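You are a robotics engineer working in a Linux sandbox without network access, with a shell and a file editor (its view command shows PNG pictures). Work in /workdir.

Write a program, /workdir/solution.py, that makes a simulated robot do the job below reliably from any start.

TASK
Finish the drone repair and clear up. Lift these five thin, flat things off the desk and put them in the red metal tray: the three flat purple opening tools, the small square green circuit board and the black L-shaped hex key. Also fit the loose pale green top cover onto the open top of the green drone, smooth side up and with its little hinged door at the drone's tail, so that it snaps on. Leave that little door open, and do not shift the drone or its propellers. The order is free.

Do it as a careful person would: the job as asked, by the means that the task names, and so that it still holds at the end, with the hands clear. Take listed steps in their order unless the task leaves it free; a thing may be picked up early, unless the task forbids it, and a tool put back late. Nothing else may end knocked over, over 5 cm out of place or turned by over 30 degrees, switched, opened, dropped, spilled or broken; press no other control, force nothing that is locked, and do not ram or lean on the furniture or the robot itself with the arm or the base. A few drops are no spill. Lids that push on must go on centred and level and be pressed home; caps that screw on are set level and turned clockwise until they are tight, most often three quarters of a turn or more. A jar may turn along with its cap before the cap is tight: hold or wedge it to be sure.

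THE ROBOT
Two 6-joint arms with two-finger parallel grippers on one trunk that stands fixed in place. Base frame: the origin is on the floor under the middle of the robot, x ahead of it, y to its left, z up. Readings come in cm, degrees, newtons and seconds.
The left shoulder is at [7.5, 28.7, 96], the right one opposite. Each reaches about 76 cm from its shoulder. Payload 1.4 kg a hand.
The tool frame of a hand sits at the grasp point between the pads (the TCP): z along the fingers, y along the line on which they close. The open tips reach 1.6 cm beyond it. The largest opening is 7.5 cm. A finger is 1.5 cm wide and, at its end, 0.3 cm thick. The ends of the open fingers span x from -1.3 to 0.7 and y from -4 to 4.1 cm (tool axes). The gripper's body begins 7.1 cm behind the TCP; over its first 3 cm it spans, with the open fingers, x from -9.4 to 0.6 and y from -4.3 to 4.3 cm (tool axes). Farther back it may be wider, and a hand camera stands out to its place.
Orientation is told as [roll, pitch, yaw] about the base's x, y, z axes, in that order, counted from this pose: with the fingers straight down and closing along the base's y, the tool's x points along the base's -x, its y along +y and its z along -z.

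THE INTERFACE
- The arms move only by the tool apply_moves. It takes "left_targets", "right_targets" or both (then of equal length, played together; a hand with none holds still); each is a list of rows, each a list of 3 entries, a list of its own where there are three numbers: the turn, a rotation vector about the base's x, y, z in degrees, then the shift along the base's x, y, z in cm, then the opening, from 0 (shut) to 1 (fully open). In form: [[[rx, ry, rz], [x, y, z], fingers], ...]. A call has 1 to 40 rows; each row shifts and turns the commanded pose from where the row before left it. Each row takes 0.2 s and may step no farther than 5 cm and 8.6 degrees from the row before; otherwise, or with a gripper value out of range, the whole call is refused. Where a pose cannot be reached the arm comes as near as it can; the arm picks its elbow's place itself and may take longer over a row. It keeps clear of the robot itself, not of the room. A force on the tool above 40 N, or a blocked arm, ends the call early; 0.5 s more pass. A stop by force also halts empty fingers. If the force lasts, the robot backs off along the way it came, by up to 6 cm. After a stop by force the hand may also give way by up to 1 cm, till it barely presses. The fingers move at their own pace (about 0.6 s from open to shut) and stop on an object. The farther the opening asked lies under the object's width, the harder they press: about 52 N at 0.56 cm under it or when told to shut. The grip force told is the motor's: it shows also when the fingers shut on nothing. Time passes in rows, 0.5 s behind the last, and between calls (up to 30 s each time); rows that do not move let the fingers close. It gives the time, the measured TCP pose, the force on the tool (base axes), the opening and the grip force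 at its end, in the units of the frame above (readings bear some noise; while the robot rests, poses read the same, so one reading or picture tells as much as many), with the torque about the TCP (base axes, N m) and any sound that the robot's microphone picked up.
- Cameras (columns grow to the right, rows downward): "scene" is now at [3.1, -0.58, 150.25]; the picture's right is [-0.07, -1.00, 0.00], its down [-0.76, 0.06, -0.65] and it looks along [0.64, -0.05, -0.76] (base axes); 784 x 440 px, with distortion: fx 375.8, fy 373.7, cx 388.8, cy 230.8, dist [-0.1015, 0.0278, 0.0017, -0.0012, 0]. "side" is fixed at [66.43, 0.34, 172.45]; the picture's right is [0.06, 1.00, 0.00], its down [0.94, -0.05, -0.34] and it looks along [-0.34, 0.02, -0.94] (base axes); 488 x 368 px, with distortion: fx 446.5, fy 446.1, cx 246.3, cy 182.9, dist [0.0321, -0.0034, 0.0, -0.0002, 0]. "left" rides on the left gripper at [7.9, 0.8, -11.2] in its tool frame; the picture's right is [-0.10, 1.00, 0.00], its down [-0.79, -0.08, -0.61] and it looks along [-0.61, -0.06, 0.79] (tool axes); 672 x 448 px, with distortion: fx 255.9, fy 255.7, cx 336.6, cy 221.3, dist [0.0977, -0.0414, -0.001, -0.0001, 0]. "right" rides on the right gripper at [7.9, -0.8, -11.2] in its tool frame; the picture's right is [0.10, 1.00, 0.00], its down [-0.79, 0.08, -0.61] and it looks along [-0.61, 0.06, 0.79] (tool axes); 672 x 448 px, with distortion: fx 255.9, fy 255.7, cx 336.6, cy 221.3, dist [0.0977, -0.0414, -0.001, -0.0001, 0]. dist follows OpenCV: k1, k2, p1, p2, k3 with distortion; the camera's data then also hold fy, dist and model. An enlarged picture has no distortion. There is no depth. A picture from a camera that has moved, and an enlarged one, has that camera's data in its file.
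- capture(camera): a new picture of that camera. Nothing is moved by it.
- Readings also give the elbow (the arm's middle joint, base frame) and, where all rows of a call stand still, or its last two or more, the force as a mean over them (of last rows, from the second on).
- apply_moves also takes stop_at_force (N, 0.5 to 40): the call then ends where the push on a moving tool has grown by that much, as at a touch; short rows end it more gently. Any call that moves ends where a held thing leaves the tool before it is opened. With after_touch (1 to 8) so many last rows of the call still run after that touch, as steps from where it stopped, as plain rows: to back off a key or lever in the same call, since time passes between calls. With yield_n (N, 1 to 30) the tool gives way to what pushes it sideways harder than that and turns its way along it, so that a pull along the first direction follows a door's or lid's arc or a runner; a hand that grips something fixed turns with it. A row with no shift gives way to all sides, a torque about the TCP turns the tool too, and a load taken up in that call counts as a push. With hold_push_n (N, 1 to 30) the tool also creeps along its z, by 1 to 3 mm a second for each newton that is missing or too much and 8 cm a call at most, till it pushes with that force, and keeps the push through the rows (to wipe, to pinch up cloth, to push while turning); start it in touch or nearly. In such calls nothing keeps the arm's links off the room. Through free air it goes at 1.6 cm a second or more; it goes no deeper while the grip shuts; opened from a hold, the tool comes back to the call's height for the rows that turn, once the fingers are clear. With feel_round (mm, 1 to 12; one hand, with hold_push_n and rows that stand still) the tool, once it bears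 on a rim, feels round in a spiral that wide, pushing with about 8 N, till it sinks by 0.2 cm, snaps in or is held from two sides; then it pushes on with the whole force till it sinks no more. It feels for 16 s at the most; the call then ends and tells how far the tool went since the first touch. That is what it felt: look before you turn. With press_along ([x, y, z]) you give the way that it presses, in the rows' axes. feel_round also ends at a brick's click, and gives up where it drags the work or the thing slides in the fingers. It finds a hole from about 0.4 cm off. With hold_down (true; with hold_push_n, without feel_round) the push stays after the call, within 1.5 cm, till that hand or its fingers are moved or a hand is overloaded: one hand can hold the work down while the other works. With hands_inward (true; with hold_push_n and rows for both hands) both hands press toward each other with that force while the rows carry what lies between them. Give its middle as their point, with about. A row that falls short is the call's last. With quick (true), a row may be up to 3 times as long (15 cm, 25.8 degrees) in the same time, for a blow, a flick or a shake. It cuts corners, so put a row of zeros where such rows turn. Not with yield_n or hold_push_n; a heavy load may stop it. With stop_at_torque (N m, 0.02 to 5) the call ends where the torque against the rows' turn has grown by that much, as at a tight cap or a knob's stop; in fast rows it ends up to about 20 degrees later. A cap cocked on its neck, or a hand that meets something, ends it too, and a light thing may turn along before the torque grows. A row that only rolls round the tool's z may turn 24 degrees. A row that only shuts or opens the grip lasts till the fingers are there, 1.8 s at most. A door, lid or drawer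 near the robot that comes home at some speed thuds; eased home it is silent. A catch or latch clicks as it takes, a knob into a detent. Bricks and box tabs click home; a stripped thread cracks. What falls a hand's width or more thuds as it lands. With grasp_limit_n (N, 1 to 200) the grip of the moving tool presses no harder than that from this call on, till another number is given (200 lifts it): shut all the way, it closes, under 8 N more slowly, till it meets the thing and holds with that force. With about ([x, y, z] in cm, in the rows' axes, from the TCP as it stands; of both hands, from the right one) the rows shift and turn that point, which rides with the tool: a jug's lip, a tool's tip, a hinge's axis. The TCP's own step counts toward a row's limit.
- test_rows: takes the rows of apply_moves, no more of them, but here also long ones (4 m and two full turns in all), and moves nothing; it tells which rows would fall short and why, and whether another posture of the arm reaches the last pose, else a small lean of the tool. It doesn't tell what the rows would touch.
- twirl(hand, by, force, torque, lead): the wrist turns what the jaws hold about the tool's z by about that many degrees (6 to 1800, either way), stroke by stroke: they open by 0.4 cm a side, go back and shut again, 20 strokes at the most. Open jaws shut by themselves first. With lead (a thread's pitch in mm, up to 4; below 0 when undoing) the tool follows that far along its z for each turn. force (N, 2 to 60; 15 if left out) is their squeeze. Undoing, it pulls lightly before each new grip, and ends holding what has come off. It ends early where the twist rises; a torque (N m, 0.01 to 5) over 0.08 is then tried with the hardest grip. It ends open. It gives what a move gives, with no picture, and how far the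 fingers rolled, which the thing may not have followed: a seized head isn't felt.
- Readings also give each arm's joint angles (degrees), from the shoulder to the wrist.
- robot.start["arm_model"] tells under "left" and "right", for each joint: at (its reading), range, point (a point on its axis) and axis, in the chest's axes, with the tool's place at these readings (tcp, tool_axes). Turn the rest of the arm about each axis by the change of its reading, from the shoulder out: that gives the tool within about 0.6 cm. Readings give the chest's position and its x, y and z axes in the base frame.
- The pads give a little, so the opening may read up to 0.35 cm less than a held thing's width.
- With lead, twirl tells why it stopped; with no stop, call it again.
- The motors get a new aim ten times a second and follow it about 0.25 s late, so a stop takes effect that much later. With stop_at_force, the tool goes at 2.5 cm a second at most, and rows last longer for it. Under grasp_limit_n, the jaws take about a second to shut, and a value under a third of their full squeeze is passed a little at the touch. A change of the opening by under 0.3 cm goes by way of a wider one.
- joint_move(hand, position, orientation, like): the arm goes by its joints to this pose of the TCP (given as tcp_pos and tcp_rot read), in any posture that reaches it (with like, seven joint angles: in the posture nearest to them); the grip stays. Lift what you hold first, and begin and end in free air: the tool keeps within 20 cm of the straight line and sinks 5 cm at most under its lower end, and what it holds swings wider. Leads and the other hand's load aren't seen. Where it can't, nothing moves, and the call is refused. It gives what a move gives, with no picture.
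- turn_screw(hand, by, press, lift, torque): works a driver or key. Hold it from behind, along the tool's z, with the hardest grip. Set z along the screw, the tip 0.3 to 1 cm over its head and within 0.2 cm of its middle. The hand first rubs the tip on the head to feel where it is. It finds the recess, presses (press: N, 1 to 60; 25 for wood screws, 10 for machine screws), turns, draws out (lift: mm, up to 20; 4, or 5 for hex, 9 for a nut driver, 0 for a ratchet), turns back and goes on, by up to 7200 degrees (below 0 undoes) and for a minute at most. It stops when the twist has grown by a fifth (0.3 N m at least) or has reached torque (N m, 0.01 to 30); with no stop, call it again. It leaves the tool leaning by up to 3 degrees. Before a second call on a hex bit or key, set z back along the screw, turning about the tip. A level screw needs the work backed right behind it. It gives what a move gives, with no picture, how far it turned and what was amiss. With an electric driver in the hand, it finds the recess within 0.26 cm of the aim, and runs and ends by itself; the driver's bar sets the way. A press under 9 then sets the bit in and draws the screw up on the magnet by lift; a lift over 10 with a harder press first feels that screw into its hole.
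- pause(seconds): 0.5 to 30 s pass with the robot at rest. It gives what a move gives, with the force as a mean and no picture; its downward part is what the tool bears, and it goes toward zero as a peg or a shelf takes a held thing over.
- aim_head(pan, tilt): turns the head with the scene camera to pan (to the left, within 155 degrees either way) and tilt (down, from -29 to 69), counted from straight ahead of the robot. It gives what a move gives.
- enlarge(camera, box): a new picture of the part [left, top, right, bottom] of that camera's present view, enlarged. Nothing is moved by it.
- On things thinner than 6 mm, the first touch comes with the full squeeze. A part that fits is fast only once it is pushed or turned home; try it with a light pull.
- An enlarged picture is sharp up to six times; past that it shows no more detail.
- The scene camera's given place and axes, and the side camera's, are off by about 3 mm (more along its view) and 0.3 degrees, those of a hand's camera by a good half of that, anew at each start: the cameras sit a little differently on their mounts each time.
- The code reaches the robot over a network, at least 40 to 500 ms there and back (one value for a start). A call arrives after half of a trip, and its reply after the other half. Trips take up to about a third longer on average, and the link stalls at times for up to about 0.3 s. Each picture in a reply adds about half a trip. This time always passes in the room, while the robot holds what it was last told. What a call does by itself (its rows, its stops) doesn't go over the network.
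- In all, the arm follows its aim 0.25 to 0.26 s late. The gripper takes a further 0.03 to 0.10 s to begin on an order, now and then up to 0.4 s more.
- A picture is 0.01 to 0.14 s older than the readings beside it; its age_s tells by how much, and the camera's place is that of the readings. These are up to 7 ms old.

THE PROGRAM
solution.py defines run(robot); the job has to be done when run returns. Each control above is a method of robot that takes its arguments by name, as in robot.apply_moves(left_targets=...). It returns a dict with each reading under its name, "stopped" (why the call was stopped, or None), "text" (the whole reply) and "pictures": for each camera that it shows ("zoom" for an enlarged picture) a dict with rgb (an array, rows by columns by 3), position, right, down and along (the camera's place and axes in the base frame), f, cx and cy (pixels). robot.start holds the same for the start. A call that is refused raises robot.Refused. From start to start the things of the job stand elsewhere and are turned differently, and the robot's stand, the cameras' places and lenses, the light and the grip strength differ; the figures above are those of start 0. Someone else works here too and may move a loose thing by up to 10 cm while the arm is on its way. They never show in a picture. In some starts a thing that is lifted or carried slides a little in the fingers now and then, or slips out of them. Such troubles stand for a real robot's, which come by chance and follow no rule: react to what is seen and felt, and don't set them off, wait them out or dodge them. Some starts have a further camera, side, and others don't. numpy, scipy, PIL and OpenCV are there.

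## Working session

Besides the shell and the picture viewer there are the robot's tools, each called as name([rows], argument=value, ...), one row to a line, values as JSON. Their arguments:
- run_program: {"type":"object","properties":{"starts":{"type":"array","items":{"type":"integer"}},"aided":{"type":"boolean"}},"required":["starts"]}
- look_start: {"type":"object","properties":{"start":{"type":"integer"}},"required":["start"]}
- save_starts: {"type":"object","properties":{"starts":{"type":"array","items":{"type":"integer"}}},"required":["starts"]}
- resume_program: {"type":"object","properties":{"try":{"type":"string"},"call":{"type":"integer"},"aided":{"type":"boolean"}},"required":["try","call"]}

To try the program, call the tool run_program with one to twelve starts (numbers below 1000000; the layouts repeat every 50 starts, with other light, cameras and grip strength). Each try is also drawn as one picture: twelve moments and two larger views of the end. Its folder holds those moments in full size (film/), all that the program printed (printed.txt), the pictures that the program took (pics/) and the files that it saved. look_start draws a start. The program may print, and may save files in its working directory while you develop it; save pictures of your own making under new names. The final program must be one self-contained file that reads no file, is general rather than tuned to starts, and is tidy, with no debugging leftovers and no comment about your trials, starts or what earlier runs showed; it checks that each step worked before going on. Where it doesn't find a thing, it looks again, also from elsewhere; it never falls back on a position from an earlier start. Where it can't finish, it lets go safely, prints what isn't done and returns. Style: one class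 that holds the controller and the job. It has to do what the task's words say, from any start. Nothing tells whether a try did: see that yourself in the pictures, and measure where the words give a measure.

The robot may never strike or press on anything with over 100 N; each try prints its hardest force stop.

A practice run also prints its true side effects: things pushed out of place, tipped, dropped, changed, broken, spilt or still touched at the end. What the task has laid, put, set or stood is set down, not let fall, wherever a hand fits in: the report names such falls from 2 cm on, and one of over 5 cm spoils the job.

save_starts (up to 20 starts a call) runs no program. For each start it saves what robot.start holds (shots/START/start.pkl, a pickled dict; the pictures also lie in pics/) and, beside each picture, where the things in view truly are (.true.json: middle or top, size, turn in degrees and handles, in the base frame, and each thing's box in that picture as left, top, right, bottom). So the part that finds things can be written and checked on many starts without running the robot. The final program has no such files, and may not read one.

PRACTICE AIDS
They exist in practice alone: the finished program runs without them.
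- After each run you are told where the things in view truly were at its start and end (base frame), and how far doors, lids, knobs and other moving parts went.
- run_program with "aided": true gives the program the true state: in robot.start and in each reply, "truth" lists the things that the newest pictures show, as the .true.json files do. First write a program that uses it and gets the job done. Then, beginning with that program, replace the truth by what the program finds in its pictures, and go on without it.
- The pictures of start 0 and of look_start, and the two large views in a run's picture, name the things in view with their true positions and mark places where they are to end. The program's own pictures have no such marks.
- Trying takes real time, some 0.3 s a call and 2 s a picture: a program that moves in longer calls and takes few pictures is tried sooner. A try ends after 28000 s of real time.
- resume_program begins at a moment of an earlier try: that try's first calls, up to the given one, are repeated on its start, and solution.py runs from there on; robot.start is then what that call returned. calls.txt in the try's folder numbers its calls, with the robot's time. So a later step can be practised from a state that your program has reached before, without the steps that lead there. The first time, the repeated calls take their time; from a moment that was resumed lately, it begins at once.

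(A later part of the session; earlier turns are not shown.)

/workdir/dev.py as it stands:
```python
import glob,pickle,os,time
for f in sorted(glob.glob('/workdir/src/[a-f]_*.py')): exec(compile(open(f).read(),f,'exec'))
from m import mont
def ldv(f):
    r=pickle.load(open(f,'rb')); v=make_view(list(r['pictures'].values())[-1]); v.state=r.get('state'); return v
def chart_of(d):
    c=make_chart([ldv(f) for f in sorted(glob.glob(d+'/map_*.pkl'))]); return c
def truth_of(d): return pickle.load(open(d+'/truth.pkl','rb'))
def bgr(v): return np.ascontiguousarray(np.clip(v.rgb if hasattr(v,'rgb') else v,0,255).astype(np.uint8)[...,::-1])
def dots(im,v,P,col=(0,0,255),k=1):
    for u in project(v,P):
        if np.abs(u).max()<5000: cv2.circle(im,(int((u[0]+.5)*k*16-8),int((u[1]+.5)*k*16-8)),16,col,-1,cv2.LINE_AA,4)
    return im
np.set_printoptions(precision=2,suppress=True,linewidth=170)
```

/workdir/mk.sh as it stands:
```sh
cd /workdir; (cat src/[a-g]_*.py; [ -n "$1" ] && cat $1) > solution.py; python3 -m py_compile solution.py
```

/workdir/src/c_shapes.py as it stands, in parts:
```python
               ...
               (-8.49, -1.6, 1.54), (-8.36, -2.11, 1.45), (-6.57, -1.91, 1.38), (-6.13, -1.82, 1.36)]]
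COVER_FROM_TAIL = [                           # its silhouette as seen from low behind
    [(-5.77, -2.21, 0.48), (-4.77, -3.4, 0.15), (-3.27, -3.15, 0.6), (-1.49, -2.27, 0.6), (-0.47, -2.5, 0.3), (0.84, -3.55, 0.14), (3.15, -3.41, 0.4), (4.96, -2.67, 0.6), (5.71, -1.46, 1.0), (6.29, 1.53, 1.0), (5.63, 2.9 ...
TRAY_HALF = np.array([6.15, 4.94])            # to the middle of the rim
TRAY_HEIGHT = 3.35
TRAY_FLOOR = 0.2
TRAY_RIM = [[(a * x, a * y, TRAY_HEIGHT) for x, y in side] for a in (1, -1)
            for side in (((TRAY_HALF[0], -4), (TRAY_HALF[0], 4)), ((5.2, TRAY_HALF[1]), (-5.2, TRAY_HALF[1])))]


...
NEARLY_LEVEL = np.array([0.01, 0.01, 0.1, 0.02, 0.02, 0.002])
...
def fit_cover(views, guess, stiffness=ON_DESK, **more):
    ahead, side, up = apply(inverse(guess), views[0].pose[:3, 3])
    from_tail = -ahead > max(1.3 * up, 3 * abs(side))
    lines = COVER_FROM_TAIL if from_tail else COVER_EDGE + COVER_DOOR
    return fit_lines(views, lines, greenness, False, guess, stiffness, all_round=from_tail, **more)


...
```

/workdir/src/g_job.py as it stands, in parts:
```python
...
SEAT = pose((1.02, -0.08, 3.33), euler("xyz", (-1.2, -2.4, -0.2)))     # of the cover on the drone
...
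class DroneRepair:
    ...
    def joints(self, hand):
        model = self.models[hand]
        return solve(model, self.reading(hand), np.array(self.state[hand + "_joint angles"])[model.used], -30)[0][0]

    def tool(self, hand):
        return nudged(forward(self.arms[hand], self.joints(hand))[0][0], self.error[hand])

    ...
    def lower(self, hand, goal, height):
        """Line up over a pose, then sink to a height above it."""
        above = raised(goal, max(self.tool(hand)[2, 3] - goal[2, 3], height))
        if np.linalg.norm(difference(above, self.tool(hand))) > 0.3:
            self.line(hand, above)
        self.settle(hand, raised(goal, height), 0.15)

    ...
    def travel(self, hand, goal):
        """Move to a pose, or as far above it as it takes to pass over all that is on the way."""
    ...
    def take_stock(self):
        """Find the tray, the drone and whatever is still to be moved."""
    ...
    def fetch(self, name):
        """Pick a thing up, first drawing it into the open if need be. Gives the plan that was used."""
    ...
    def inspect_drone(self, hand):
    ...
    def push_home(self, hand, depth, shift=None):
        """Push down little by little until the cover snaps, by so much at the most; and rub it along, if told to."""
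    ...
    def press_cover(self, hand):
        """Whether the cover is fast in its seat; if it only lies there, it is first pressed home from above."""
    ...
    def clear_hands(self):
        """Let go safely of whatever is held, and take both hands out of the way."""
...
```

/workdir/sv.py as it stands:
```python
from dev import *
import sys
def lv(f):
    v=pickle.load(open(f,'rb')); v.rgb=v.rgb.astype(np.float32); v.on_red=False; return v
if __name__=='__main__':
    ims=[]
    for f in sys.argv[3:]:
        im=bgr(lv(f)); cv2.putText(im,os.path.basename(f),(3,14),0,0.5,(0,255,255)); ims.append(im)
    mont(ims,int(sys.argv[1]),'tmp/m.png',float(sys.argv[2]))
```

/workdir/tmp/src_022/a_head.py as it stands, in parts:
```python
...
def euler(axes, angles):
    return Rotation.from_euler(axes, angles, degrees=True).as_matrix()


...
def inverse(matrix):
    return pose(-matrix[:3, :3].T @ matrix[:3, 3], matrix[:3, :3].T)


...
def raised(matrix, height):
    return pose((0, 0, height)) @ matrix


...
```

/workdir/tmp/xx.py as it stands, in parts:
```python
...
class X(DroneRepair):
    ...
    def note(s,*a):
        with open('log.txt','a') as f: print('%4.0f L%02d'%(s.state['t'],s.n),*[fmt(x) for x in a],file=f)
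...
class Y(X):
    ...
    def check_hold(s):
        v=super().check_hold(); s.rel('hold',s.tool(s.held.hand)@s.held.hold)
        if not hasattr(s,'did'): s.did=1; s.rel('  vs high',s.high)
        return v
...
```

```bash
cd /workdir; python3 - <<'EOF'
import re
s=open('src/c_shapes.py').read()
a=s.index('COVER_FROM_TAIL = ['); b=s.index('TRAY_HALF =')
s=s[:a]+'''COVER_FROM_TAIL = [                           # its silhouette as seen from low behind
    [(-5.75, -2.14, 0.47), (-4.84, -3.45, 0.1), (-3.29, -3.22, 0.6), (-1.47, -2.28, 0.63), (-0.47, -2.48, 0.3),
     (0.83, -3.59, 0.14), (3.17, -3.28, 0.38), (4.96, -2.66, 0.59), (5.73, -1.42, 1.04), (6.28, 1.61, 0.97),
     (5.66, 2.91, 0.74), (4.06, 3.24, 0.52), (2.38, 3.48, 0.37), (0.9, 3.54, 0.42), (0.28, 3.08, 0.44)],
    [(-0.15, 3.16, 0.44), (-2.3, 3.24, 0.44), (-3.51, 4.53, 0.53), (-5.15, 4.45, 0.43)],
    [(-7.66, 2.53, 1.53), (-8.24, 2.62, 1.59), (-8.59, 2.3, 1.33), (-8.62, 0.15, 1.29), (-8.45, -1.89, 1.24),
     (-8.12, -2.08, 1.51), (-6.69, -1.93, 1.4)]]
'''+s[b:]
open('src/c_shapes.py','w').write(s)
EOF
cat > t39.py <<'EOF'
from sv import *
import sys
def pp(T): return ' '.join('%5.2f'%x for x in T[:3,3])+' | '+' '.join('%4.1f'%x for x in Rotation.from_matrix(T[:3,:3]).as_euler('xyz',degrees=True))
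for r in sys.argv[1:]:
    print(r); H=None; home=None
    for l in open(f'runs/{r}/log.txt'):
        if ' spot cover' in l or ' hold cover' in l:
            n=int(l.split()[1][1:]); v=lv(f'runs/{r}/l{n:02d}.v')
            if 'spot' in l: home=v.loose['cover']; H=None; continue
            g=v.tool@(v.held['hold'] if H is None else H); P,s=fit_cover([v],g,NEARLY_LEVEL)
            print('  L%d %.2f'%(n,s),'vs desk '+pp(inverse(home)@P) if H is None else 'vs last '+pp(inverse(g)@P),' vs hold' if H is None else '',pp(inverse(g)@P) if H is None else '')
            H=inverse(v.tool)@P
EOF
python3 t39.py 029_start3 029_start19 028_start17 028_start67 028_start9 025_start16 025_start17 025_start12
```

```text
029_start3
  L5 0.88 vs desk -0.48 -0.09  0.10 | -1.2 -2.1 -0.1  vs hold -0.37 -0.05 -0.05 | -1.6 -2.3  0.3
  L6 0.91 vs last -0.00 -0.02 -0.03 |  0.1  0.0  0.0  
  L7 0.82 vs last  0.01  0.03  0.03 | -0.1 -0.1 -0.1  
  L8 0.87 vs last -0.03  0.01 -0.03 | -0.3  0.0  0.0  
029_start19
  L5 0.91 vs desk -0.27 -0.13  0.15 | -1.5 -3.0 -0.4  vs hold -0.09 -0.18 -0.19 | -1.9 -2.8 -0.7
  L6 0.91 vs last -0.01  0.02  0.03 | -0.0 -0.1  0.2  
  L7 0.82 vs last -0.08 -0.04 -0.00 | -0.1 -0.0 -0.2  
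  L8 0.78 vs last  0.03  0.02 -0.00 | -0.1  0.1  0.1  
028_start17
  L8 0.89 vs desk -0.00 -0.04  0.04 | -0.1 -0.5  0.1  vs hold  0.25 -0.04 -0.04 | -0.7  0.3 -0.3
  L9 0.87 vs last  0.01 -0.03 -0.02 |  0.1 -0.0  0.0  
  L10 0.85 vs last  0.02 -0.02  0.01 |  0.3 -0.0  0.4  
  L11 0.82 vs last  0.00  0.03  0.04 | -0.2 -0.2 -0.4  
028_start67
  L8 0.86 vs desk -0.02 -0.04  0.06 |  0.1 -0.4 -0.4  vs hold  0.27 -0.06  0.06 | -0.2  0.4 -0.8
  L9 0.83 vs last -0.02  0.01  0.02 | -0.0 -0.0  0.1  
  L10 0.81 vs last  0.05  0.02  0.01 |  0.3 -0.2 -0.0  
  L11 0.88 vs last -0.04 -0.01 -0.01 | -0.2  0.1  0.0  
028_start9
  L8 0.92 vs desk  0.01 -0.16  0.06 | -0.8 -1.5  1.0  vs hold  0.18 -0.08 -0.25 | -1.3 -1.2  0.6
  L9 0.88 vs last -0.01 -0.05  0.01 |  0.2 -0.1  0.0  
  L10 0.90 vs last  0.00  0.05 -0.03 | -0.0  0.0  0.0  
  L11 0.89 vs last  0.01 -0.03 -0.01 | -0.1  0.1 -0.1  
025_start16
  L44 0.87 vs desk -0.21 -0.21  0.06 | -1.1 -2.4  1.8  vs hold  0.00 -0.24 -0.09 | -1.5 -2.0  0.9
  L45 0.87 vs last -0.01 -0.01 -0.01 |  0.1 -0.0 -0.1  
  L46 0.86 vs last  0.03 -0.02  0.03 | -0.0 -0.2 -0.0  
  L47 0.84 vs last -0.01 -0.00  0.01 | -0.1  0.1 -0.0  
025_start17
  L36 0.85 vs desk  0.01  0.02  0.02 |  0.1 -0.1  0.0  vs hold  0.23 -0.06 -0.15 | -0.4  0.4 -0.1
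  L37 0.87 vs last -0.01  0.01 -0.00 |  0.1 -0.0 -0.1  
  L38 0.81 vs last  0.02 -0.02  0.00 |  0.1  0.1  0.0  
  L39 0.85 vs last -0.04 -0.01 -0.01 | -0.1  0.0 -0.0  
  L61 0.88 vs desk  0.07 -0.07 -0.03 | -0.4 -0.1  1.3  vs hold  0.15 -0.00 -0.11 | -0.3 -0.4  1.3
  L62 0.92 vs last -0.03  0.05  0.01 | -0.2  0.1  0.1  
025_start12
  L43 0.93 vs desk -0.02 -0.10  0.09 | -0.3 -1.0 -0.4  vs hold -0.00  0.03 -0.08 | -0.8 -0.7 -0.3
  L44 0.87 vs last -0.01 -0.03 -0.02 |  0.2 -0.0  0.0  
  L45 0.81 vs last  0.02  0.03  0.02 | -0.4 -0.0 -0.0  
  L46 0.90 vs last  0.01 -0.01  0.01 |  0.1 -0.0  0.1  
```

```bash
cd /workdir
cat > x15.py <<'EOF'

class Y(X):
    def tr(s,msg):
        T={t['name']:t for t in s.robot.capture(camera='left')['truth']}
        if 'camera drone' in T: s.D=T['camera drone']
        R=euler('z',s.D['yaw']+90); o=[]
        for n,ref in(('drone top cover',(0.80,0.49,79.0)),('battery door',(-6.17,0.05,79.5))):
            if n in T: o.append(np.round((np.array(T[n]['centre'])-(*s.D['centre'][:2],0))@R-ref,2))
        print(msg,s.snapped,*o,s.D['centre'][:2])
    def release(s):
        s.tr('before'); super().release(); s.tr('released')
def run(robot):
    s=Y(robot); s.take_stock()
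    try: s.fit_cover()
    except RuntimeError as e: print('Setback',e)
    s.tr('end')
    s.clear_hands()
EOF
cat xdbg.py x15.py > tmp/xx.py; sh mk.sh tmp/xx.py
```

```text
(no output)
```

run_program(starts=[53,59,66,17,67,69], aided=true)

```text
start 53: the program ran to its end; ended at 133 s after 70 calls; force stops 0; side effects: none; picture: runs/030_start53/film.png
truly, at the start (base frame, cm): hex key middle [35.1, -22.3, 75.2], turned 62.0 degrees; red battery tray top [41.5, -2.8, 75.2], turned 90.0 degrees; wide opening wedge middle [38.7, -11.0, 75.2], turned 90.0 degrees; pry tool middle [45.9, -13.9, 75.2], turned -85.0 degrees; steel case opener middle [48.7, -24.5, 75.2], turned -115.0 degrees; spare motor board middle [45.6, -31.7, 75.1], turned -141.0 degrees; camera drone middle [42.0, 10.8, 77.1], turned -106.0 degrees; rear right second propeller blade middle [30.6, 1.0, 78.2], turned to -0.2 degrees (shut 0.0, open 360.0); rear right motor middle [31.7, 4.1, 77.5], turned to 0.5 degrees (shut 0.0, open 360.0); rear right first propeller blade middle [34.3, 3.6, 78.1], turned to 4.3 degrees (shut 0.0, open 360.0); rear right drone arm middle [33.4, 5.8, 76.6], turned to 0.0 degrees (shut 0.0, open 100.0); chipped propeller blade middle [34.0, 19.4, 78.0], turned to -0.0 degrees (shut 0.0, open 360.0); rear left first propeller blade middle [36.0, 19.1, 77.9], turned to 0.2 degrees (shut 0.0, open 360.0); front right second propeller blade middle [43.8, -1.7, 80.3], turned to -0.3 degrees (shut 0.0, open 360.0); rear left motor middle [35.8, 21.8, 77.3], turned to 0.1 degrees (shut 0.0, open 360.0); front right motor middle [44.1, 1.4, 79.7], turned to 0.1 degrees (shut 0.0, open 360.0)
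truly, at the end (base frame, cm): hex key middle [35.1, -22.3, 75.2], turned 62.0 degrees; red battery tray top [41.5, -2.8, 75.2], turned 90.0 degrees; wide opening wedge middle [38.7, -11.0, 75.2], turned 90.0 degrees; pry tool middle [45.9, -13.9, 75.2], turned -85.0 degrees; steel case opener middle [48.7, -24.5, 75.2], turned -115.0 degrees; spare motor board middle [45.6, -31.7, 75.1], turned -141.0 degrees; camera drone middle [41.9, 10.9, 77.1], turned -106.0 degrees; chipped propeller blade middle [34.0, 19.5, 78.0], turned to 0.3 degrees (shut 0.0, open 360.0); rear left first propeller blade middle [35.9, 19.2, 77.9], turned to 0.3 degrees (shut 0.0, open 360.0); rear left drone arm middle [36.6, 19.7, 76.5], turned to 0.0 degrees (shut 0.0, open 100.0); battery door middle [35.9, 12.8, 79.5], turned to 0.1 degrees (shut 75.0, open 0.0); front left first propeller blade middle [46.6, 17.2, 80.0], turned to 0.1 degrees (shut 0.0, open 360.0); screw of the front left first propeller blade middle [48.6, 19.0, 80.1], turned -110.0 degrees; front left second propeller blade middle [46.2, 16.3, 80.2], turned to 0.3 degrees (shut 0.0, open 360.0); front left motor middle [48.3, 18.6, 79.5], turned to 0.0 degrees (shut 0.0, open 360.0); screw of the front left second propeller blade middle [48.5, 18.0, 80.2], turned -110.0 degrees
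truly, parts that move: rear right second propeller blade turns from 0 (shut) to 360 (open) degrees: -0.2 at the start, -0.2 to -0.2 on the way, -0.2 at the end; rear right motor turns from 0 (shut) to 360 (open) degrees: 0.5 at the start, 0.5 to 0.5 on the way, 0.5 at the end; rear right first propeller blade turns from 0 (shut) to 360 (open) degrees: 4.3 at the start, 4.3 to 4.3 on the way, 4.3 at the end; rear right drone arm turns from 0 (shut) to 100 (open) degrees: 0 at the start, 0 to 0 on the way, 0 at the end; chipped propeller blade turns from 0 (shut) to 360 (open) degrees: -0 at the start, -0 to 0.3 on the way, 0.3 at the end; rear left first propeller blade turns from 0 (shut) to 360 (open) degrees: 0.2 at the start, 0.2 to 0.3 on the way, 0.3 at the end; front right second propeller blade turns from 0 (shut) to 360 (open) degrees: -0.3 at the start, -0.3 to -0.3 on the way, -0.3 at the end; rear left motor turns from 0 (shut) to 360 (open) degrees: 0.1 at the start, 0.1 to 0.1 on the way, 0.1 at the end
before False [-0.09 -0.08  0.1 ] [-0.12  0.12  0.2 ] [41.9, 10.9]
released False [-0.09 -0.08  0.  ] [-0.12  0.12  0.3 ] [41.9, 10.9]
end True [ 0.01 -0.05  0.  ] [-0.12  0.12  0.  ] [41.9, 10.9]

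start 59: the program ran to its end; ended at 196 s after 128 calls; force stops 0; side effects: none; picture: runs/030_start59/film.png
truly, at the start (base frame, cm): hex key middle [48.1, -25.0, 75.2], turned -176.0 degrees; red battery tray top [55.2, -0.5, 75.2], turned 84.0 degrees; wide opening wedge middle [56.7, -11.6, 75.2], turned 68.0 degrees; pry tool middle [43.5, -16.9, 75.2], turned -91.0 degrees; steel case opener middle [58.0, -21.2, 75.2], turned -62.0 degrees; spare motor board middle [47.3, -38.4, 75.1], turned -80.0 degrees; camera drone middle [50.1, 15.1, 77.0], turned -166.0 degrees; front right second propeller blade middle [40.1, 7.2, 80.1], turned to -0.0 degrees (shut 0.0, open 360.0); front right motor middle [42.9, 8.5, 79.5], turned to 0.0 degrees (shut 0.0, open 360.0); rear right second propeller blade middle [35.8, 20.0, 78.0], turned to -0.0 degrees (shut 0.0, open 360.0); front right first propeller blade middle [44.1, 6.3, 80.1], turned to -0.0 degrees (shut 0.0, open 360.0); rear right first propeller blade middle [39.7, 18.0, 78.0], turned to 0.0 degrees (shut 0.0, open 360.0); front right drone arm middle [44.1, 9.4, 78.1], turned to 0.0 degrees (shut 0.0, open 100.0); rear right motor middle [39.1, 20.7, 77.4], turned to 0.0 degrees (shut 0.0, open 360.0); rear right drone arm middle [41.4, 20.0, 76.5], turned to 0.0 degrees (shut 0.0, open 100.0); drone camera middle [52.1, 9.0, 77.1], turned to 0.0 degrees (shut 0.0, open -85.0)
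truly, at the end (base frame, cm): hex key middle [48.1, -25.0, 75.2], turned -176.0 degrees; red battery tray top [55.2, -0.5, 75.2], turned 84.0 degrees; wide opening wedge middle [56.7, -11.6, 75.2], turned 68.0 degrees; pry tool middle [43.5, -16.9, 75.2], turned -91.0 degrees; steel case opener middle [58.0, -21.2, 75.2], turned -62.0 degrees; spare motor board middle [47.3, -38.4, 75.1], turned -80.0 degrees; camera drone middle [50.1, 15.1, 77.0], turned -167.0 degrees; rear right second propeller blade middle [35.9, 20.1, 78.0], turned to 0.0 degrees (shut 0.0, open 360.0); rear right motor middle [39.2, 20.7, 77.4], turned to 0.0 degrees (shut 0.0, open 360.0); rear right first propeller blade middle [39.8, 18.1, 78.0], turned to -0.0 degrees (shut 0.0, open 360.0); rear right drone arm middle [41.5, 20.0, 76.5], turned to 0.0 degrees (shut 0.0, open 100.0); battery door middle [48.9, 21.0, 79.1], turned to 0.1 degrees (shut 75.0, open 0.0); chipped propeller blade middle [53.6, 26.2, 78.1], turned to 0.0 degrees (shut 0.0, open 360.0)
truly, parts that move: front right second propeller blade turns from 0 (shut) to 360 (open) degrees: -0 at the start, -0 to -0 on the way, -0 at the end; front right motor turns from 0 (shut) to 360 (open) degrees: 0 at the start, 0 to 0 on the way, 0 at the end; rear right second propeller blade turns from 0 (shut) to 360 (open) degrees: -0 at the start, -0 to -0 on the way, 0 at the end; front right first propeller blade turns from 0 (shut) to 360 (open) degrees: -0 at the start, -0 to -0 on the way, -0 at the end; rear right first propeller blade turns from 0 (shut) to 360 (open) degrees: 0 at the start, 0 to 0 on the way, -0 at the end; front right drone arm turns from 0 (shut) to 100 (open) degrees: 0 at the start, 0 to 0 on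 the way, 0 at the end; rear right motor turns from 0 (shut) to 360 (open) degrees: 0 at the start, 0 to 0 on the way, 0 at the end; rear right drone arm turns from 0 (shut) to 100 (open) degrees: 0 at the start, 0 to 0 on the way, 0 at the end
before False [0.36 0.04 0.4 ] [0.35 0.16 0.4 ] [50.1, 15.1]
released False [ 0.24 -0.03 -0.2 ] [ 0.15  0.21 -0.4 ] [50.1, 15.1]
Setback the cover has not snapped on
end False [ 0.23 -0.01 -0.2 ] [ 0.15  0.11 -0.4 ] [50.1, 15.1]

start 66: the program ran to its end; ended at 146 s after 86 calls; force stops 0; side effects: none; picture: runs/030_start66/film.png
truly, at the start (base frame, cm): hex key middle [34.0, -18.0, 75.2], turned 90.0 degrees; red battery tray top [41.5, -2.9, 75.2], turned 90.0 degrees; wide opening wedge middle [42.4, -16.8, 75.2], turned 178.0 degrees; pry tool middle [48.6, -14.0, 75.2], turned -28.0 degrees; steel case opener middle [49.7, -22.6, 75.2], turned -50.0 degrees; spare motor board middle [40.5, -35.2, 75.1], turned -78.0 degrees; camera drone middle [40.3, 12.0, 77.0], turned -152.0 degrees; front right second propeller blade middle [32.5, 2.0, 80.1], turned to -0.0 degrees (shut 0.0, open 360.0); front right motor middle [34.9, 4.0, 79.5], turned to 0.0 degrees (shut 0.0, open 360.0); front right first propeller blade middle [36.6, 2.0, 80.1], turned to -0.0 degrees (shut 0.0, open 360.0); front right drone arm middle [35.9, 5.1, 78.1], turned to 0.0 degrees (shut 0.0, open 100.0); rear right first propeller blade middle [29.6, 12.4, 78.0], turned to 0.0 degrees (shut 0.0, open 360.0); rear right second propeller blade middle [25.3, 13.4, 78.0], turned to -0.0 degrees (shut 0.0, open 360.0); rear right motor middle [28.4, 14.8, 77.4], turned to 0.0 degrees (shut 0.0, open 360.0); rear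 right drone arm middle [30.8, 14.7, 76.5], turned to 0.0 degrees (shut 0.0, open 100.0); drone camera middle [43.8, 6.6, 77.1], turned to 0.0 degrees (shut 0.0, open -85.0)
truly, at the end (base frame, cm): hex key middle [34.0, -18.0, 75.2], turned 90.0 degrees; red battery tray top [41.5, -2.9, 75.2], turned 90.0 degrees; wide opening wedge middle [42.4, -16.8, 75.2], turned 178.0 degrees; pry tool middle [48.6, -14.0, 75.2], turned -28.0 degrees; steel case opener middle [49.7, -22.6, 75.2], turned -50.0 degrees; spare motor board middle [40.5, -35.2, 75.1], turned -78.0 degrees; camera drone middle [40.3, 12.0, 77.0], turned -152.0 degrees; chipped propeller blade middle [40.9, 23.7, 78.1], turned to 0.0 degrees (shut 0.0, open 360.0); screw of the chipped propeller blade middle [43.5, 24.0, 78.2], turned -156.0 degrees; battery door middle [37.5, 17.6, 79.5], turned to 0.1 degrees (shut 75.0, open 0.0); rear right motor middle [28.3, 14.8, 77.4], turned to 0.0 degrees (shut 0.0, open 360.0); rear left first propeller blade middle [42.1, 22.1, 78.0], turned to -0.1 degrees (shut 0.0, open 360.0); rear right second propeller blade middle [25.3, 13.4, 78.0], turned to -0.1 degrees (shut 0.0, open 360.0); rear left motor middle [43.9, 24.1, 77.4], turned to 0.0 degrees (shut 0.0, open 360.0); screw of the rear left first propeller blade middle [44.5, 23.6, 78.1], turned -156.0 degrees; rear right drone arm middle [30.7, 14.7, 76.5], turned to 0.0 degrees (shut 0.0, open 100.0)
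truly, parts that move: front right second propeller blade turns from 0 (shut) to 360 (open) degrees: -0 at the start, -0 to -0 on the way, -0 at the end; front right motor turns from 0 (shut) to 360 (open) degrees: 0 at the start, 0 to 0 on the way, 0 at the end; front right first propeller blade turns from 0 (shut) to 360 (open) degrees: -0 at the start, -0 to 0.1 on the way, 0.1 at the end; front right drone arm turns from 0 (shut) to 100 (open) degrees: 0 at the start, 0 to 0 on the way, 0 at the end; rear right first propeller blade turns from 0 (shut) to 360 (open) degrees: 0 at the start, 0 to 0 on the way, 0 at the end; rear right second propeller blade turns from 0 (shut) to 360 (open) degrees: -0 at the start, -0.1 to -0 on the way, -0.1 at the end; rear right motor turns from 0 (shut) to 360 (open) degrees: 0 at the start, 0 to 0 on the way, 0 at the end; rear right drone arm turns from 0 (shut) to 100 (open) degrees: 0 at the start, 0 to 0 on the way, 0 at the end
before False [ 0.15 -0.2   0.5 ] [ 0.13 -0.12  0.5 ] [40.3, 12.1]
released False [-0.08 -0.19  0.  ] [-0.05 -0.03  0.3 ] [40.3, 12.0]
end True [-0.03 -0.11  0.  ] [-0.09  0.11  0.  ] [40.3, 12.0]

start 17: the program ran to its end; ended at 111 s after 50 calls; force stops 0; side effects: none; picture: runs/030_start17/film.png
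truly, at the start (base frame, cm): hex key middle [39.0, -23.0, 75.2], turned 90.0 degrees; red battery tray top [52.2, -6.9, 75.2], turned 8.0 degrees; wide opening wedge middle [43.7, -16.0, 75.2], turned 90.0 degrees; pry tool middle [55.4, -16.9, 75.2], turned -94.0 degrees; steel case opener middle [41.0, -34.3, 75.2], turned 173.0 degrees; spare motor board middle [49.5, -32.7, 75.1], turned -149.0 degrees; camera drone middle [39.2, 9.5, 77.0], turned -176.0 degrees; front right second propeller blade middle [28.0, 3.4, 80.1], turned to -0.0 degrees (shut 0.0, open 360.0); front right first propeller blade middle [31.8, 1.8, 80.1], turned to -0.0 degrees (shut 0.0, open 360.0); front right motor middle [31.0, 4.2, 79.5], turned to 0.0 degrees (shut 0.0, open 360.0); front right drone arm middle [32.4, 4.9, 78.1], turned to 0.0 degrees (shut 0.0, open 100.0); rear right first propeller blade middle [29.5, 14.1, 78.0], turned to 0.0 degrees (shut 0.0, open 360.0); rear right second propeller blade middle [26.0, 16.7, 78.0], turned to -0.0 degrees (shut 0.0, open 360.0); rear right motor middle [29.3, 16.8, 77.4], turned to 0.0 degrees (shut 0.0, open 360.0); rear right drone arm middle [31.5, 15.8, 76.5], turned to 0.0 degrees (shut 0.0, open 100.0); drone camera middle [40.2, 3.1, 77.1], turned to 0.0 degrees (shut 0.0, open -85.0)
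truly, at the end (base frame, cm): hex key middle [39.0, -23.0, 75.2], turned 90.0 degrees; red battery tray top [52.2, -6.9, 75.2], turned 8.0 degrees; wide opening wedge middle [43.7, -16.0, 75.2], turned 90.0 degrees; pry tool middle [55.4, -16.9, 75.2], turned -94.0 degrees; steel case opener middle [41.0, -34.3, 75.2], turned 173.0 degrees; spare motor board middle [49.5, -32.7, 75.1], turned -149.0 degrees; camera drone middle [39.2, 9.5, 77.0], turned -176.0 degrees; rear right second propeller blade middle [26.0, 16.7, 78.0], turned to -0.0 degrees (shut 0.0, open 360.0); battery door middle [48.0, 36.2, 76.5], turned to 0.2 degrees (shut 75.0, open 0.0); rear right motor middle [29.3, 16.8, 77.4], turned to -0.0 degrees (shut 0.0, open 360.0); rear right first propeller blade middle [29.5, 14.1, 78.0], turned to -0.0 degrees (shut 0.0, open 360.0); rear right drone arm middle [31.5, 15.8, 76.5], turned to 0.0 degrees (shut 0.0, open 100.0); drone top cover middle [49.5, 29.4, 75.6], turned -169.0 degrees; chipped propeller blade middle [44.4, 20.0, 78.1], turned to 0.0 degrees (shut 0.0, open 360.0); rear left first propeller blade middle [44.8, 18.0, 78.0], turned to -0.0 degrees (shut 0.0, open 360.0); rear left motor middle [47.3, 19.1, 77.4], turned to 0.0 degrees (shut 0.0, open 360.0)
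truly, parts that move: front right second propeller blade turns from 0 (shut) to 360 (open) degrees: -0 at the start, -0 to -0 on the way, -0 at the end; front right first propeller blade turns from 0 (shut) to 360 (open) degrees: -0 at the start, -0 to -0 on the way, -0 at the end; front right motor turns from 0 (shut) to 360 (open) degrees: 0 at the start, 0 to 0 on the way, 0 at the end; front right drone arm turns from 0 (shut) to 100 (open) degrees: 0 at the start, 0 to 0 on the way, 0 at the end; rear right first propeller blade turns from 0 (shut) to 360 (open) degrees: 0 at the start, 0 to 0 on the way, -0 at the end; rear right second propeller blade turns from 0 (shut) to 360 (open) degrees: -0 at the start, -0 to -0 on the way, -0 at the end; rear right motor turns from 0 (shut) to 360 (open) degrees: 0 at the start, 0 to 0 on the way, -0 at the end; rear right drone arm turns from 0 (shut) to 100 (open) degrees: 0 at the start, 0 to 0 on the way, 0 at the end
Setback the left arm stopped in row 6 (left hand): the held thing left the tool; the commanded pose is now the measured one
end False [-19.93  11.17  -3.4 ] [-19.85  10.59  -3.  ] [39.2, 9.5]

start 67: the program ran to its end; ended at 102 s after 52 calls; force stops 0; side effects: none; picture: runs/030_start67/film.png
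truly, at the start (base frame, cm): hex key middle [39.0, -23.0, 75.2], turned 90.0 degrees; red battery tray top [52.2, -6.9, 75.2], turned 8.0 degrees; wide opening wedge middle [43.7, -16.0, 75.2], turned 90.0 degrees; pry tool middle [55.4, -16.9, 75.2], turned -94.0 degrees; steel case opener middle [41.0, -34.3, 75.2], turned 173.0 degrees; spare motor board middle [49.5, -32.7, 75.1], turned -149.0 degrees; camera drone middle [39.2, 9.5, 77.0], turned -176.0 degrees; front right second propeller blade middle [28.0, 3.4, 80.1], turned to -0.0 degrees (shut 0.0, open 360.0); front right first propeller blade middle [31.8, 1.8, 80.1], turned to -0.0 degrees (shut 0.0, open 360.0); front right motor middle [31.0, 4.2, 79.5], turned to 0.0 degrees (shut 0.0, open 360.0); front right drone arm middle [32.4, 4.9, 78.1], turned to 0.0 degrees (shut 0.0, open 100.0); rear right first propeller blade middle [29.5, 14.1, 78.0], turned to 0.0 degrees (shut 0.0, open 360.0); rear right second propeller blade middle [26.0, 16.7, 78.0], turned to -0.0 degrees (shut 0.0, open 360.0); rear right motor middle [29.3, 16.8, 77.4], turned to 0.0 degrees (shut 0.0, open 360.0); rear right drone arm middle [31.5, 15.8, 76.5], turned to 0.0 degrees (shut 0.0, open 100.0); drone camera middle [40.2, 3.1, 77.1], turned to 0.0 degrees (shut 0.0, open -85.0)
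truly, at the end (base frame, cm): hex key middle [39.0, -23.0, 75.2], turned 90.0 degrees; red battery tray top [52.2, -6.9, 75.2], turned 8.0 degrees; wide opening wedge middle [43.7, -16.0, 75.2], turned 90.0 degrees; pry tool middle [55.4, -16.9, 75.2], turned -94.0 degrees; steel case opener middle [41.0, -34.3, 75.2], turned 173.0 degrees; spare motor board middle [49.5, -32.7, 75.1], turned -149.0 degrees; camera drone middle [39.2, 9.5, 77.0], turned -176.0 degrees; rear right second propeller blade middle [26.0, 16.8, 78.0], turned to 0.0 degrees (shut 0.0, open 360.0); battery door middle [44.5, 27.3, 77.7], turned to 0.1 degrees (shut 75.0, open 0.0); rear right motor middle [29.3, 16.9, 77.4], turned to -0.0 degrees (shut 0.0, open 360.0); rear right first propeller blade middle [29.5, 14.2, 78.0], turned to -0.0 degrees (shut 0.0, open 360.0); rear right drone arm middle [31.5, 15.8, 76.5], turned to 0.0 degrees (shut 0.0, open 100.0); chipped propeller blade middle [44.6, 18.0, 78.1], turned to 26.9 degrees (shut 0.0, open 360.0); drone top cover middle [48.5, 21.5, 77.0], turned -145.0 degrees; rear left first propeller blade middle [45.2, 17.5, 78.0], turned to -2.1 degrees (shut 0.0, open 360.0)
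truly, parts that move: front right second propeller blade turns from 0 (shut) to 360 (open) degrees: -0 at the start, -0 to -0 on the way, -0 at the end; front right first propeller blade turns from 0 (shut) to 360 (open) degrees: -0 at the start, -0 to -0 on the way, -0 at the end; front right motor turns from 0 (shut) to 360 (open) degrees: 0 at the start, 0 to 0 on the way, 0 at the end; front right drone arm turns from 0 (shut) to 100 (open) degrees: 0 at the start, 0 to 0 on the way, 0 at the end; rear right first propeller blade turns from 0 (shut) to 360 (open) degrees: 0 at the start, 0 to 0 on the way, -0 at the end; rear right second propeller blade turns from 0 (shut) to 360 (open) degrees: -0 at the start, -0 to -0 on the way, 0 at the end; rear right motor turns from 0 (shut) to 360 (open) degrees: 0 at the start, 0 to 0 on the way, -0 at the end; rear right drone arm turns from 0 (shut) to 100 (open) degrees: 0 at the start, 0 to 0 on the way, 0 at the end
Setback the left arm stopped in row 6 (left hand): the held thing left the tool; the commanded pose is now the measured one
end False [-12.12   9.62  -2.  ] [-11.22   6.48  -1.8 ] [39.2, 9.5]

start 69: the program ran to its end; ended at 154 s after 66 calls; force stops 0; side effects: none; picture: runs/030_start69/film.png
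truly, at the start (base frame, cm): hex key middle [35.9, -27.7, 75.2], turned -4.0 degrees; red battery tray top [44.5, -3.8, 75.2], turned 13.0 degrees; wide opening wedge middle [36.7, -17.2, 75.2], turned 132.0 degrees; pry tool middle [45.8, -19.2, 75.2], turned 13.0 degrees; steel case opener middle [32.6, -35.5, 75.2], turned 37.0 degrees; spare motor board middle [48.4, -27.2, 75.1], turned -90.0 degrees; camera drone middle [45.5, 11.5, 77.0], turned -94.0 degrees; rear right second propeller blade middle [36.4, -0.5, 78.0], turned to -0.1 degrees (shut 0.0, open 360.0); rear right motor middle [36.8, 2.8, 77.4], turned to 0.3 degrees (shut 0.0, open 360.0); rear right first propeller blade middle [39.5, 2.8, 78.0], turned to 4.8 degrees (shut 0.0, open 360.0); rear right drone arm middle [38.2, 4.8, 76.5], turned to 0.0 degrees (shut 0.0, open 100.0); chipped propeller blade middle [36.0, 18.2, 78.1], turned to -0.0 degrees (shut 0.0, open 360.0); rear left first propeller blade middle [38.0, 18.3, 78.0], turned to 0.0 degrees (shut 0.0, open 360.0); front right motor middle [49.5, 2.7, 79.5], turned to 0.0 degrees (shut 0.0, open 360.0); red battery tray middle [44.5, -3.8, 76.7], turned 13.0 degrees; front right second propeller blade middle [49.9, -0.5, 80.1], turned to -0.0 degrees (shut 0.0, open 360.0)
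truly, at the end (base frame, cm): hex key middle [35.9, -27.7, 75.2], turned -4.0 degrees; red battery tray top [44.5, -3.8, 75.2], turned 13.0 degrees; wide opening wedge middle [36.7, -17.2, 75.2], turned 132.0 degrees; pry tool middle [45.8, -19.2, 75.2], turned 13.0 degrees; steel case opener middle [32.6, -35.5, 75.2], turned 37.0 degrees; spare motor board middle [48.4, -27.2, 75.1], turned -90.0 degrees; camera drone middle [45.5, 11.5, 77.0], turned -94.0 degrees; chipped propeller blade middle [36.0, 18.2, 78.1], turned to 0.0 degrees (shut 0.0, open 360.0); rear left first propeller blade middle [38.0, 18.3, 78.0], turned to 0.0 degrees (shut 0.0, open 360.0); rear left drone arm middle [38.5, 19.0, 76.5], turned to 0.0 degrees (shut 0.0, open 100.0); battery door middle [39.3, 12.0, 79.5], turned to 0.1 degrees (shut 75.0, open 0.0); screw of the front left first propeller blade middle [50.4, 20.7, 80.1], turned -98.0 degrees; front left first propeller blade middle [48.8, 18.6, 80.0], turned to 0.0 degrees (shut 0.0, open 360.0); front left motor middle [50.2, 20.3, 79.5], turned to 0.0 degrees (shut 0.0, open 360.0); screw of the front left second propeller blade middle [50.5, 19.8, 80.3], turned -98.0 degrees; front left second propeller blade middle [48.6, 17.6, 80.2], turned to 0.0 degrees (shut 0.0, open 360.0)
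truly, parts that move: rear right second propeller blade turns from 0 (shut) to 360 (open) degrees: -0.1 at the start, -0.1 to -0.1 on the way, -0.1 at the end; rear right motor turns from 0 (shut) to 360 (open) degrees: 0.3 at the start, 0.3 to 0.3 on the way, 0.3 at the end; rear right first propeller blade turns from 0 (shut) to 360 (open) degrees: 4.8 at the start, 4.8 to 4.8 on the way, 4.8 at the end; rear right drone arm turns from 0 (shut) to 100 (open) degrees: 0 at the start, 0 to 0 on the way, 0 at the end; chipped propeller blade turns from 0 (shut) to 360 (open) degrees: -0 at the start, -0 to -0 on the way, 0 at the end; rear left first propeller blade turns from 0 (shut) to 360 (open) degrees: 0 at the start, 0 to 0 on the way, 0 at the end; front right motor turns from 0 (shut) to 360 (open) degrees: 0 at the start, 0 to 0 on the way, -0 at the end; front right second propeller blade turns from 0 (shut) to 360 (open) degrees: -0 at the start, -0 to -0 on the way, -0 at the end
before False [-0.03 -0.04  0.3 ] [-0.06  0.12  0.5 ] [45.5, 11.5]
released False [-0.03 -0.04 -0.1 ] [0.05 0.02 0.3 ] [45.5, 11.5]
end True [-0.03 -0.04  0.  ] [-0.05  0.02  0.  ] [45.5, 11.5]
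```

```bash
cd /workdir; for n in 17 67 59; do echo == $n; tail -n +8 runs/030_start$n/log.txt | cut -c1-125 | grep -v down; done; tail -12 runs/030_start17/calls.txt | cut -c1-150; grep -h "left the tool" runs/02[1-9]*/log.txt -B3 | grep -v SETBACK | cut -c1-110 | tail -60
```

```text
== 17
   9 L00 stock cover 0.76 [47.43 24.92 75.00 | -0.0 -0.1 -87.8]
  42 L02 drone 0.89 [39.50 9.24 74.89 | -0.3 0.2 -83.1]
  42 L02 plan cover left SLIDE 47.77 26.45 76.29 h-88 t-0 s0 by [3.  5.2 0. ]
  50 L03 spot cover 0.90 [47.38 24.91 74.92 | -0.2 0.1 -88.2]
  58 L04 spot cover 0.88 [47.39 24.91 74.93 | -0.3 -0.3 -88.0]
  71 L04 drag [3.  5.2 0. ] [3.23 4.97 0.  ] 47.97 26.45 76.48 h-88 t-0 s0 -> 51.24 31.40 76.51 h-89 t0 s2 lag [-1.2   2.48  
  75 L05 spot cover 0.89 [50.26 29.51 74.94 | -0.3 -0.3 -89.4]
  75 L05 plan cover left 50.64 30.97 75.22 h-89 t30 s0 op7.2 cost 2.4/6.4 -> 39.79 9.71 78.45 h-83 t32 s-1
  79 L06 spot cover 0.88 [50.24 29.49 74.94 | -0.5 -0.1 -89.5]
  89 L07 spot cover 0.98 [50.25 29.49 74.94 | -0.5 -0.2 -89.5]
  97 L07 touch cover [50.65 31.72 76.69 | 179.7 30.0 90.5]
 100 L07 shut cover 5.30 [50.69 31.69 76.69 | 179.8 30.5 90.9]
 100 L08 hold cover 0.90 [0.07 -0.05 -0.05 | -0.8 -0.4 -0.2]
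 104 L08 EVENT None stopped in row 6 (left hand): the held thing left the tool; the commanded pose is now the measured one 50
== 67
   9 L00 stock cover 0.73 [46.92 25.15 75.00 | -0.0 -0.1 -87.4]
  43 L02 drone 0.87 [39.07 9.46 74.89 | -0.7 0.1 -82.9]
  43 L02 plan cover left SLIDE 47.25 26.68 76.29 h-87 t-0 s0 by [3.  5.2 0. ]
  50 L03 spot cover 0.87 [46.85 25.10 74.83 | -0.0 -0.1 -88.0]
  55 L04 spot cover 0.86 [46.85 25.10 74.86 | -0.3 -0.5 -87.9]
  66 L04 drag [3.  5.2 0. ] [3.23 5.29 0.  ] 47.31 26.75 76.36 h-87 t-0 s0 -> 50.56 32.03 76.40 h-88 t0 s1 lag [-0.82  2.65  
  69 L05 spot cover 0.91 [49.61 30.08 74.84 | -0.1 -0.4 -87.9]
  69 L05 plan cover left 49.96 31.55 75.22 h-88 t30 s0 op7.2 cost 2.4/4.6 -> 39.38 9.95 78.54 h-82 t32 s-2
  73 L06 spot cover 0.86 [49.61 30.05 74.90 | -0.6 -0.4 -87.9]
  80 L07 spot cover 0.98 [49.61 30.04 74.90 | -0.5 -0.3 -87.9]
  87 L07 touch cover [49.91 32.18 76.68 | -179.9 30.1 92.2]
  89 L07 shut cover 5.30 [50.04 32.20 76.66 | 179.8 30.1 92.1]
  89 L08 hold cover 0.89 [0.20 -0.03 0.03 | -0.3 0.1 -0.3]
  92 L09 hold cover 0.84 [0.04 -0.01 -0.05 | 0.2 0.0 0.1]
  96 L09 EVENT None stopped in row 6 (left hand): the held thing left the tool; the commanded pose is now the measured one 46
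== 59
   8 L00 stock hex key 0.84 [48.48 -23.82 75.00 | 0.0 0.0 -176.6]
  37 L02 drone 0.94 [50.75 14.89 75.01 | -0.1 -0.0 -73.9]
  37 L02 plan cover left SLIDE 53.14 31.60 76.30 h-88 t-0 s0 by [-4.5   7.79  0.  ]
  44 L03 spot cover 0.87 [52.79 30.11 75.07 | -0.2 -0.1 -88.0]
  52 L04 spot cover 0.86 [52.79 30.12 75.04 | -0.3 -0.3 -88.0]
  64 L04 drag [-4.5   7.79  0.  ] [-3.46  8.35  0.  ] 53.02 31.70 76.19 h-88 t-0 s-0 -> 49.75 40.06 76.45 h-89 t-0 s6 lag [-0
  67 L05 spot cover 0.81 [49.87 37.72 75.03 | -0.8 -0.3 -90.4]
  67 L05 plan cover left 50.28 39.17 75.25 h-90 t30 s0 op7.2 cost 2.4/6.4 -> 50.94 15.41 78.50 h-74 t32 s-1
  71 L06 spot cover 0.87 [49.88 37.75 75.05 | -0.7 -0.0 -90.5]
  78 L07 spot cover 1.00 [49.88 37.76 75.02 | -0.5 -0.2 -90.5]
  84 L07 touch cover [50.14 40.08 76.57 | 180.0 30.0 89.8]
  86 L07 shut cover 5.28 [50.23 40.11 76.61 | 180.0 30.0 89.9]
  86 L08 hold cover 0.95 [-0.06 0.07 -0.07 | -0.9 -2.0 -0.4]
  89 L09 hold cover 0.89 [0.02 0.03 -0.03 | 0.1 -0.1 0.0]
  95 L10 hold cover 0.89 [0.01 -0.04 0.02 | 0.1 -0.2 0.0]
  95 L10 arms 0.63
 101 L11 hold cover 0.90 [0.00 -0.00 0.03 | -0.1 -0.0 -0.0]
 101 L11 arms 0.71
 116 L12 seated 0.84 False [0.17 0.16 0.04 | 1.5 -2.1 -0.6]
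 140 L13 seated 0.85 False [0.18 0.14 0.05 | 2.3 -2.8 -0.6]
 166 L14 seated 0.83 False [0.17 0.13 0.07 | 2.3 -3.0 -0.4]
39 88.7 s apply_moves
40 89.2 s capture
41 92.0 s apply_moves
42 93.5 s apply_moves
43 95.0 s apply_moves
44 97.3 s apply_moves
45 99.8 s apply_moves
46 100.2 s capture
47 103.9 s apply_moves
48 104.3 s capture
49 106.4 s apply_moves
50 111.0 s apply_moves
--
  95 L10 spot wedge 0.90 [38.40 -6.07 75.00 | 0.0 0.0 174.4]
 103 L10 shut wedge 1.62 [41.10 -6.33 76.98 | 179.8 10.2 174.6]
 103 L11 hold wedge 0.84 [-0.11 -0.11 -0.00 | 0.0 0.0 -5.7]
 106 L11 EVENT None stopped in row 5 (right hand): the held thing left the tool; the commanded pose is now the
--
  60 L03 shut hex key 0.50 [42.55 -17.22 76.32 | 180.0 10.4 171.7]
  60 L04 hold hex key 0.68 [-0.12 -0.26 0.00 | -0.0 -0.0 -1.2]
  64 L05 hold hex key 0.70 [-0.18 0.03 0.00 | 0.0 0.0 0.0]
  70 L05 EVENT None stopped in row 11 (right hand): the held thing left the tool; the commanded pose is now th
--
 132 L07 shut pry tool 0.66 [56.93 -12.61 76.16 | 177.3 -15.6 86.1]
 132 L08 hold pry tool 0.37 [0.41 0.01 -0.00 | 0.0 0.0 0.9]
 137 L09 hold pry tool 0.37 [0.30 0.07 -0.00 | 0.0 0.0 0.2]
 142 L09 EVENT None stopped in row 5 (right hand): the held thing left the tool; the commanded pose is now the
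--
 747 L57 spot hex key 0.96 [41.63 -11.30 75.00 | 180.0 0.0 13.9]
 758 L57 shut hex key 0.47 [41.10 -11.46 76.22 | 179.9 0.0 -166.1]
 758 L58 hold hex key 0.44 [-0.12 0.02 -0.00 | 0.0 -0.0 -1.6]
 764 L58 EVENT None stopped in row 5 (right hand): the held thing left the tool; the commanded pose is now the
--
 107 L10 spot wedge 0.96 [38.59 -10.85 75.00 | 0.0 0.0 84.3]
 116 L10 shut wedge 1.60 [38.27 -13.29 76.53 | -180.0 10.2 -96.3]
 116 L11 hold wedge 0.94 [-0.05 -0.16 0.00 | -0.0 0.0 -3.1]
 122 L11 EVENT thud stopped in row 4 (right hand): the held thing left the tool; the commanded pose is now the
--
 420 L45 shut wedge 1.59 [40.31 -3.27 76.55 | -180.0 20.4 -121.9]
 420 L46 hold wedge 0.88 [0.21 -0.11 -0.00 | -0.0 -0.0 -3.1]
 424 L47 hold wedge 0.55 [-0.01 -0.05 -0.00 | -0.0 0.0 -0.2]
 432 L47 EVENT thud stopped in row 19 (right hand): the held thing left the tool; the commanded pose is now th
--
 134 L10 touch wedge [54.98 -24.57 76.57 | 179.0 19.6 84.5]
 136 L10 shut wedge 1.60 [54.58 -24.52 76.56 | 179.9 19.6 85.0]
 136 L11 hold wedge 1.28 [0.02 0.05 0.00 | 0.0 -0.0 -0.6]
 140 L11 EVENT None stopped in row 5 (right hand): the held thing left the tool; the commanded pose is now the
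--
 480 L14 spot pry tool 0.96 [54.18 -16.44 75.00 | 0.0 0.0 84.8]
 489 L15 spot pry tool 1.00 [54.17 -16.37 75.00 | 0.0 0.0 84.7]
 528 L19 spot pry tool 0.99 [53.99 -16.41 75.00 | 0.0 0.0 41.5]
 542 L19 EVENT None stopped in row 9 (right hand): the held thing left the tool; the commanded pose is now the
--
 127 L10 touch wedge [45.05 -16.23 76.47 | 179.9 30.1 175.4]
 128 L10 shut wedge 1.53 [45.37 -16.04 76.47 | 179.8 30.7 175.4]
 128 L11 hold wedge 1.02 [-0.04 -0.19 -0.00 | -0.0 -0.0 1.7]
 132 L11 EVENT None stopped in row 4 (right hand): the held thing left the tool; the commanded pose is now the
--
 184 L13 touch pry tool [55.30 -17.15 76.50 | 179.9 20.4 179.8]
 187 L13 shut pry tool 0.81 [55.55 -17.04 76.53 | 179.8 21.0 179.9]
 187 L14 hold pry tool 0.93 [-0.04 0.02 0.00 | 0.0 0.0 0.3]
 191 L14 EVENT thud stopped in row 5 (right hand): the held thing left the tool; the commanded pose is now the
--
 222 L21 shut case opener 2.09 [46.11 -19.30 76.29 | 179.6 0.1 -86.2]
 222 L22 hold case opener 0.91 [0.16 0.36 0.00 | 0.0 0.0 -0.0]
 225 L23 hold case opener 0.98 [-0.03 -0.07 0.00 | -0.0 0.0 0.2]
 231 L23 EVENT None stopped in row 17 (right hand): the held thing left the tool; the commanded pose is now th
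--
 104 L10 shut wedge 1.61 [58.35 -12.25 76.81 | 178.4 30.8 153.7]
 104 L11 hold wedge 1.03 [-0.07 -0.13 0.00 | 0.1 -0.1 -6.9]
 107 L12 hold wedge 1.02 [0.00 0.01 -0.00 | -0.0 -0.0 -0.3]
 112 L12 EVENT None stopped in row 9 (right hand): the held thing left the tool; the commanded pose is now the
```

```bash
cd /workdir; cat > x16.py <<'EOF'

class Y(X):
    verbose=False
    def tr(s,msg):
        T={t['name']:t for t in s.robot.capture(camera='left')['truth']}
        if 'camera drone' in T: s.D=T['camera drone']
        R=euler('z',s.D['yaw']+90); o=[]
        for n,ref in(('drone top cover',(0.80,0.49,79.0)),('battery door',(-6.17,0.05,79.5))):
            if n in T: o.append(np.round((np.array(T[n]['centre'])-(*s.D['centre'][:2],0))@R-ref,2))
        s.note('TRUE',msg,s.snapped,*o,s.D['centre'][:2],s.D['yaw'])
        print(msg,s.snapped,*o,s.D['centre'][:2])
    def follow(s,h,path,touch=False):
        a=s.joints(h); l0=s.lag[h].copy(); super().follow(h,path,touch)
        if s.verbose: s.note('  want',path[-1]-a,'miss',s.joints(h)-path[-1],'lag',s.lag[h])
    def send(s,h,*a,**k):
        super().send(h,*a,**k)
        if s.verbose and s.held: s.note('ERR',pp(inverse(s.drone@SEAT)@s.tool(h)@s.held.hold),s.snapped,np.array(s.state[h+'_force']))
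    def fit_cover(s):
        s.inspect_drone("left")
        hand, seat = s.fetch("cover").hand, s.drone @ SEAT
        s.travel(hand, raised(seat @ inverse(s.held.hold), 3)); s.verbose=True
        for height in (1.3, 0.7):
            s.check_hold(); s.lower(hand, seat @ inverse(s.held.hold), height)
        goal=seat @ inverse(s.held.hold)
        s.tr('0.7')
        for i in range(8):
            if not s.snapped: s.push_home(hand,0.2,(goal-s.tool(hand))[:3,3]); 
            if i in(2,4): s.tr('step')
        s.tr('pushed'); s.verbose=False
        s.release(); s.tr('released')
        s.press_cover(hand); s.tr('end')
def run(robot):
    s=Y(robot); s.take_stock()
    try: s.fit_cover()
    except RuntimeError as e: print('Setback',e)
    s.clear_hands()
EOF
cat xdbg.py x16.py > tmp/xx.py; sh mk.sh tmp/xx.py
```

```text
(no output)
```

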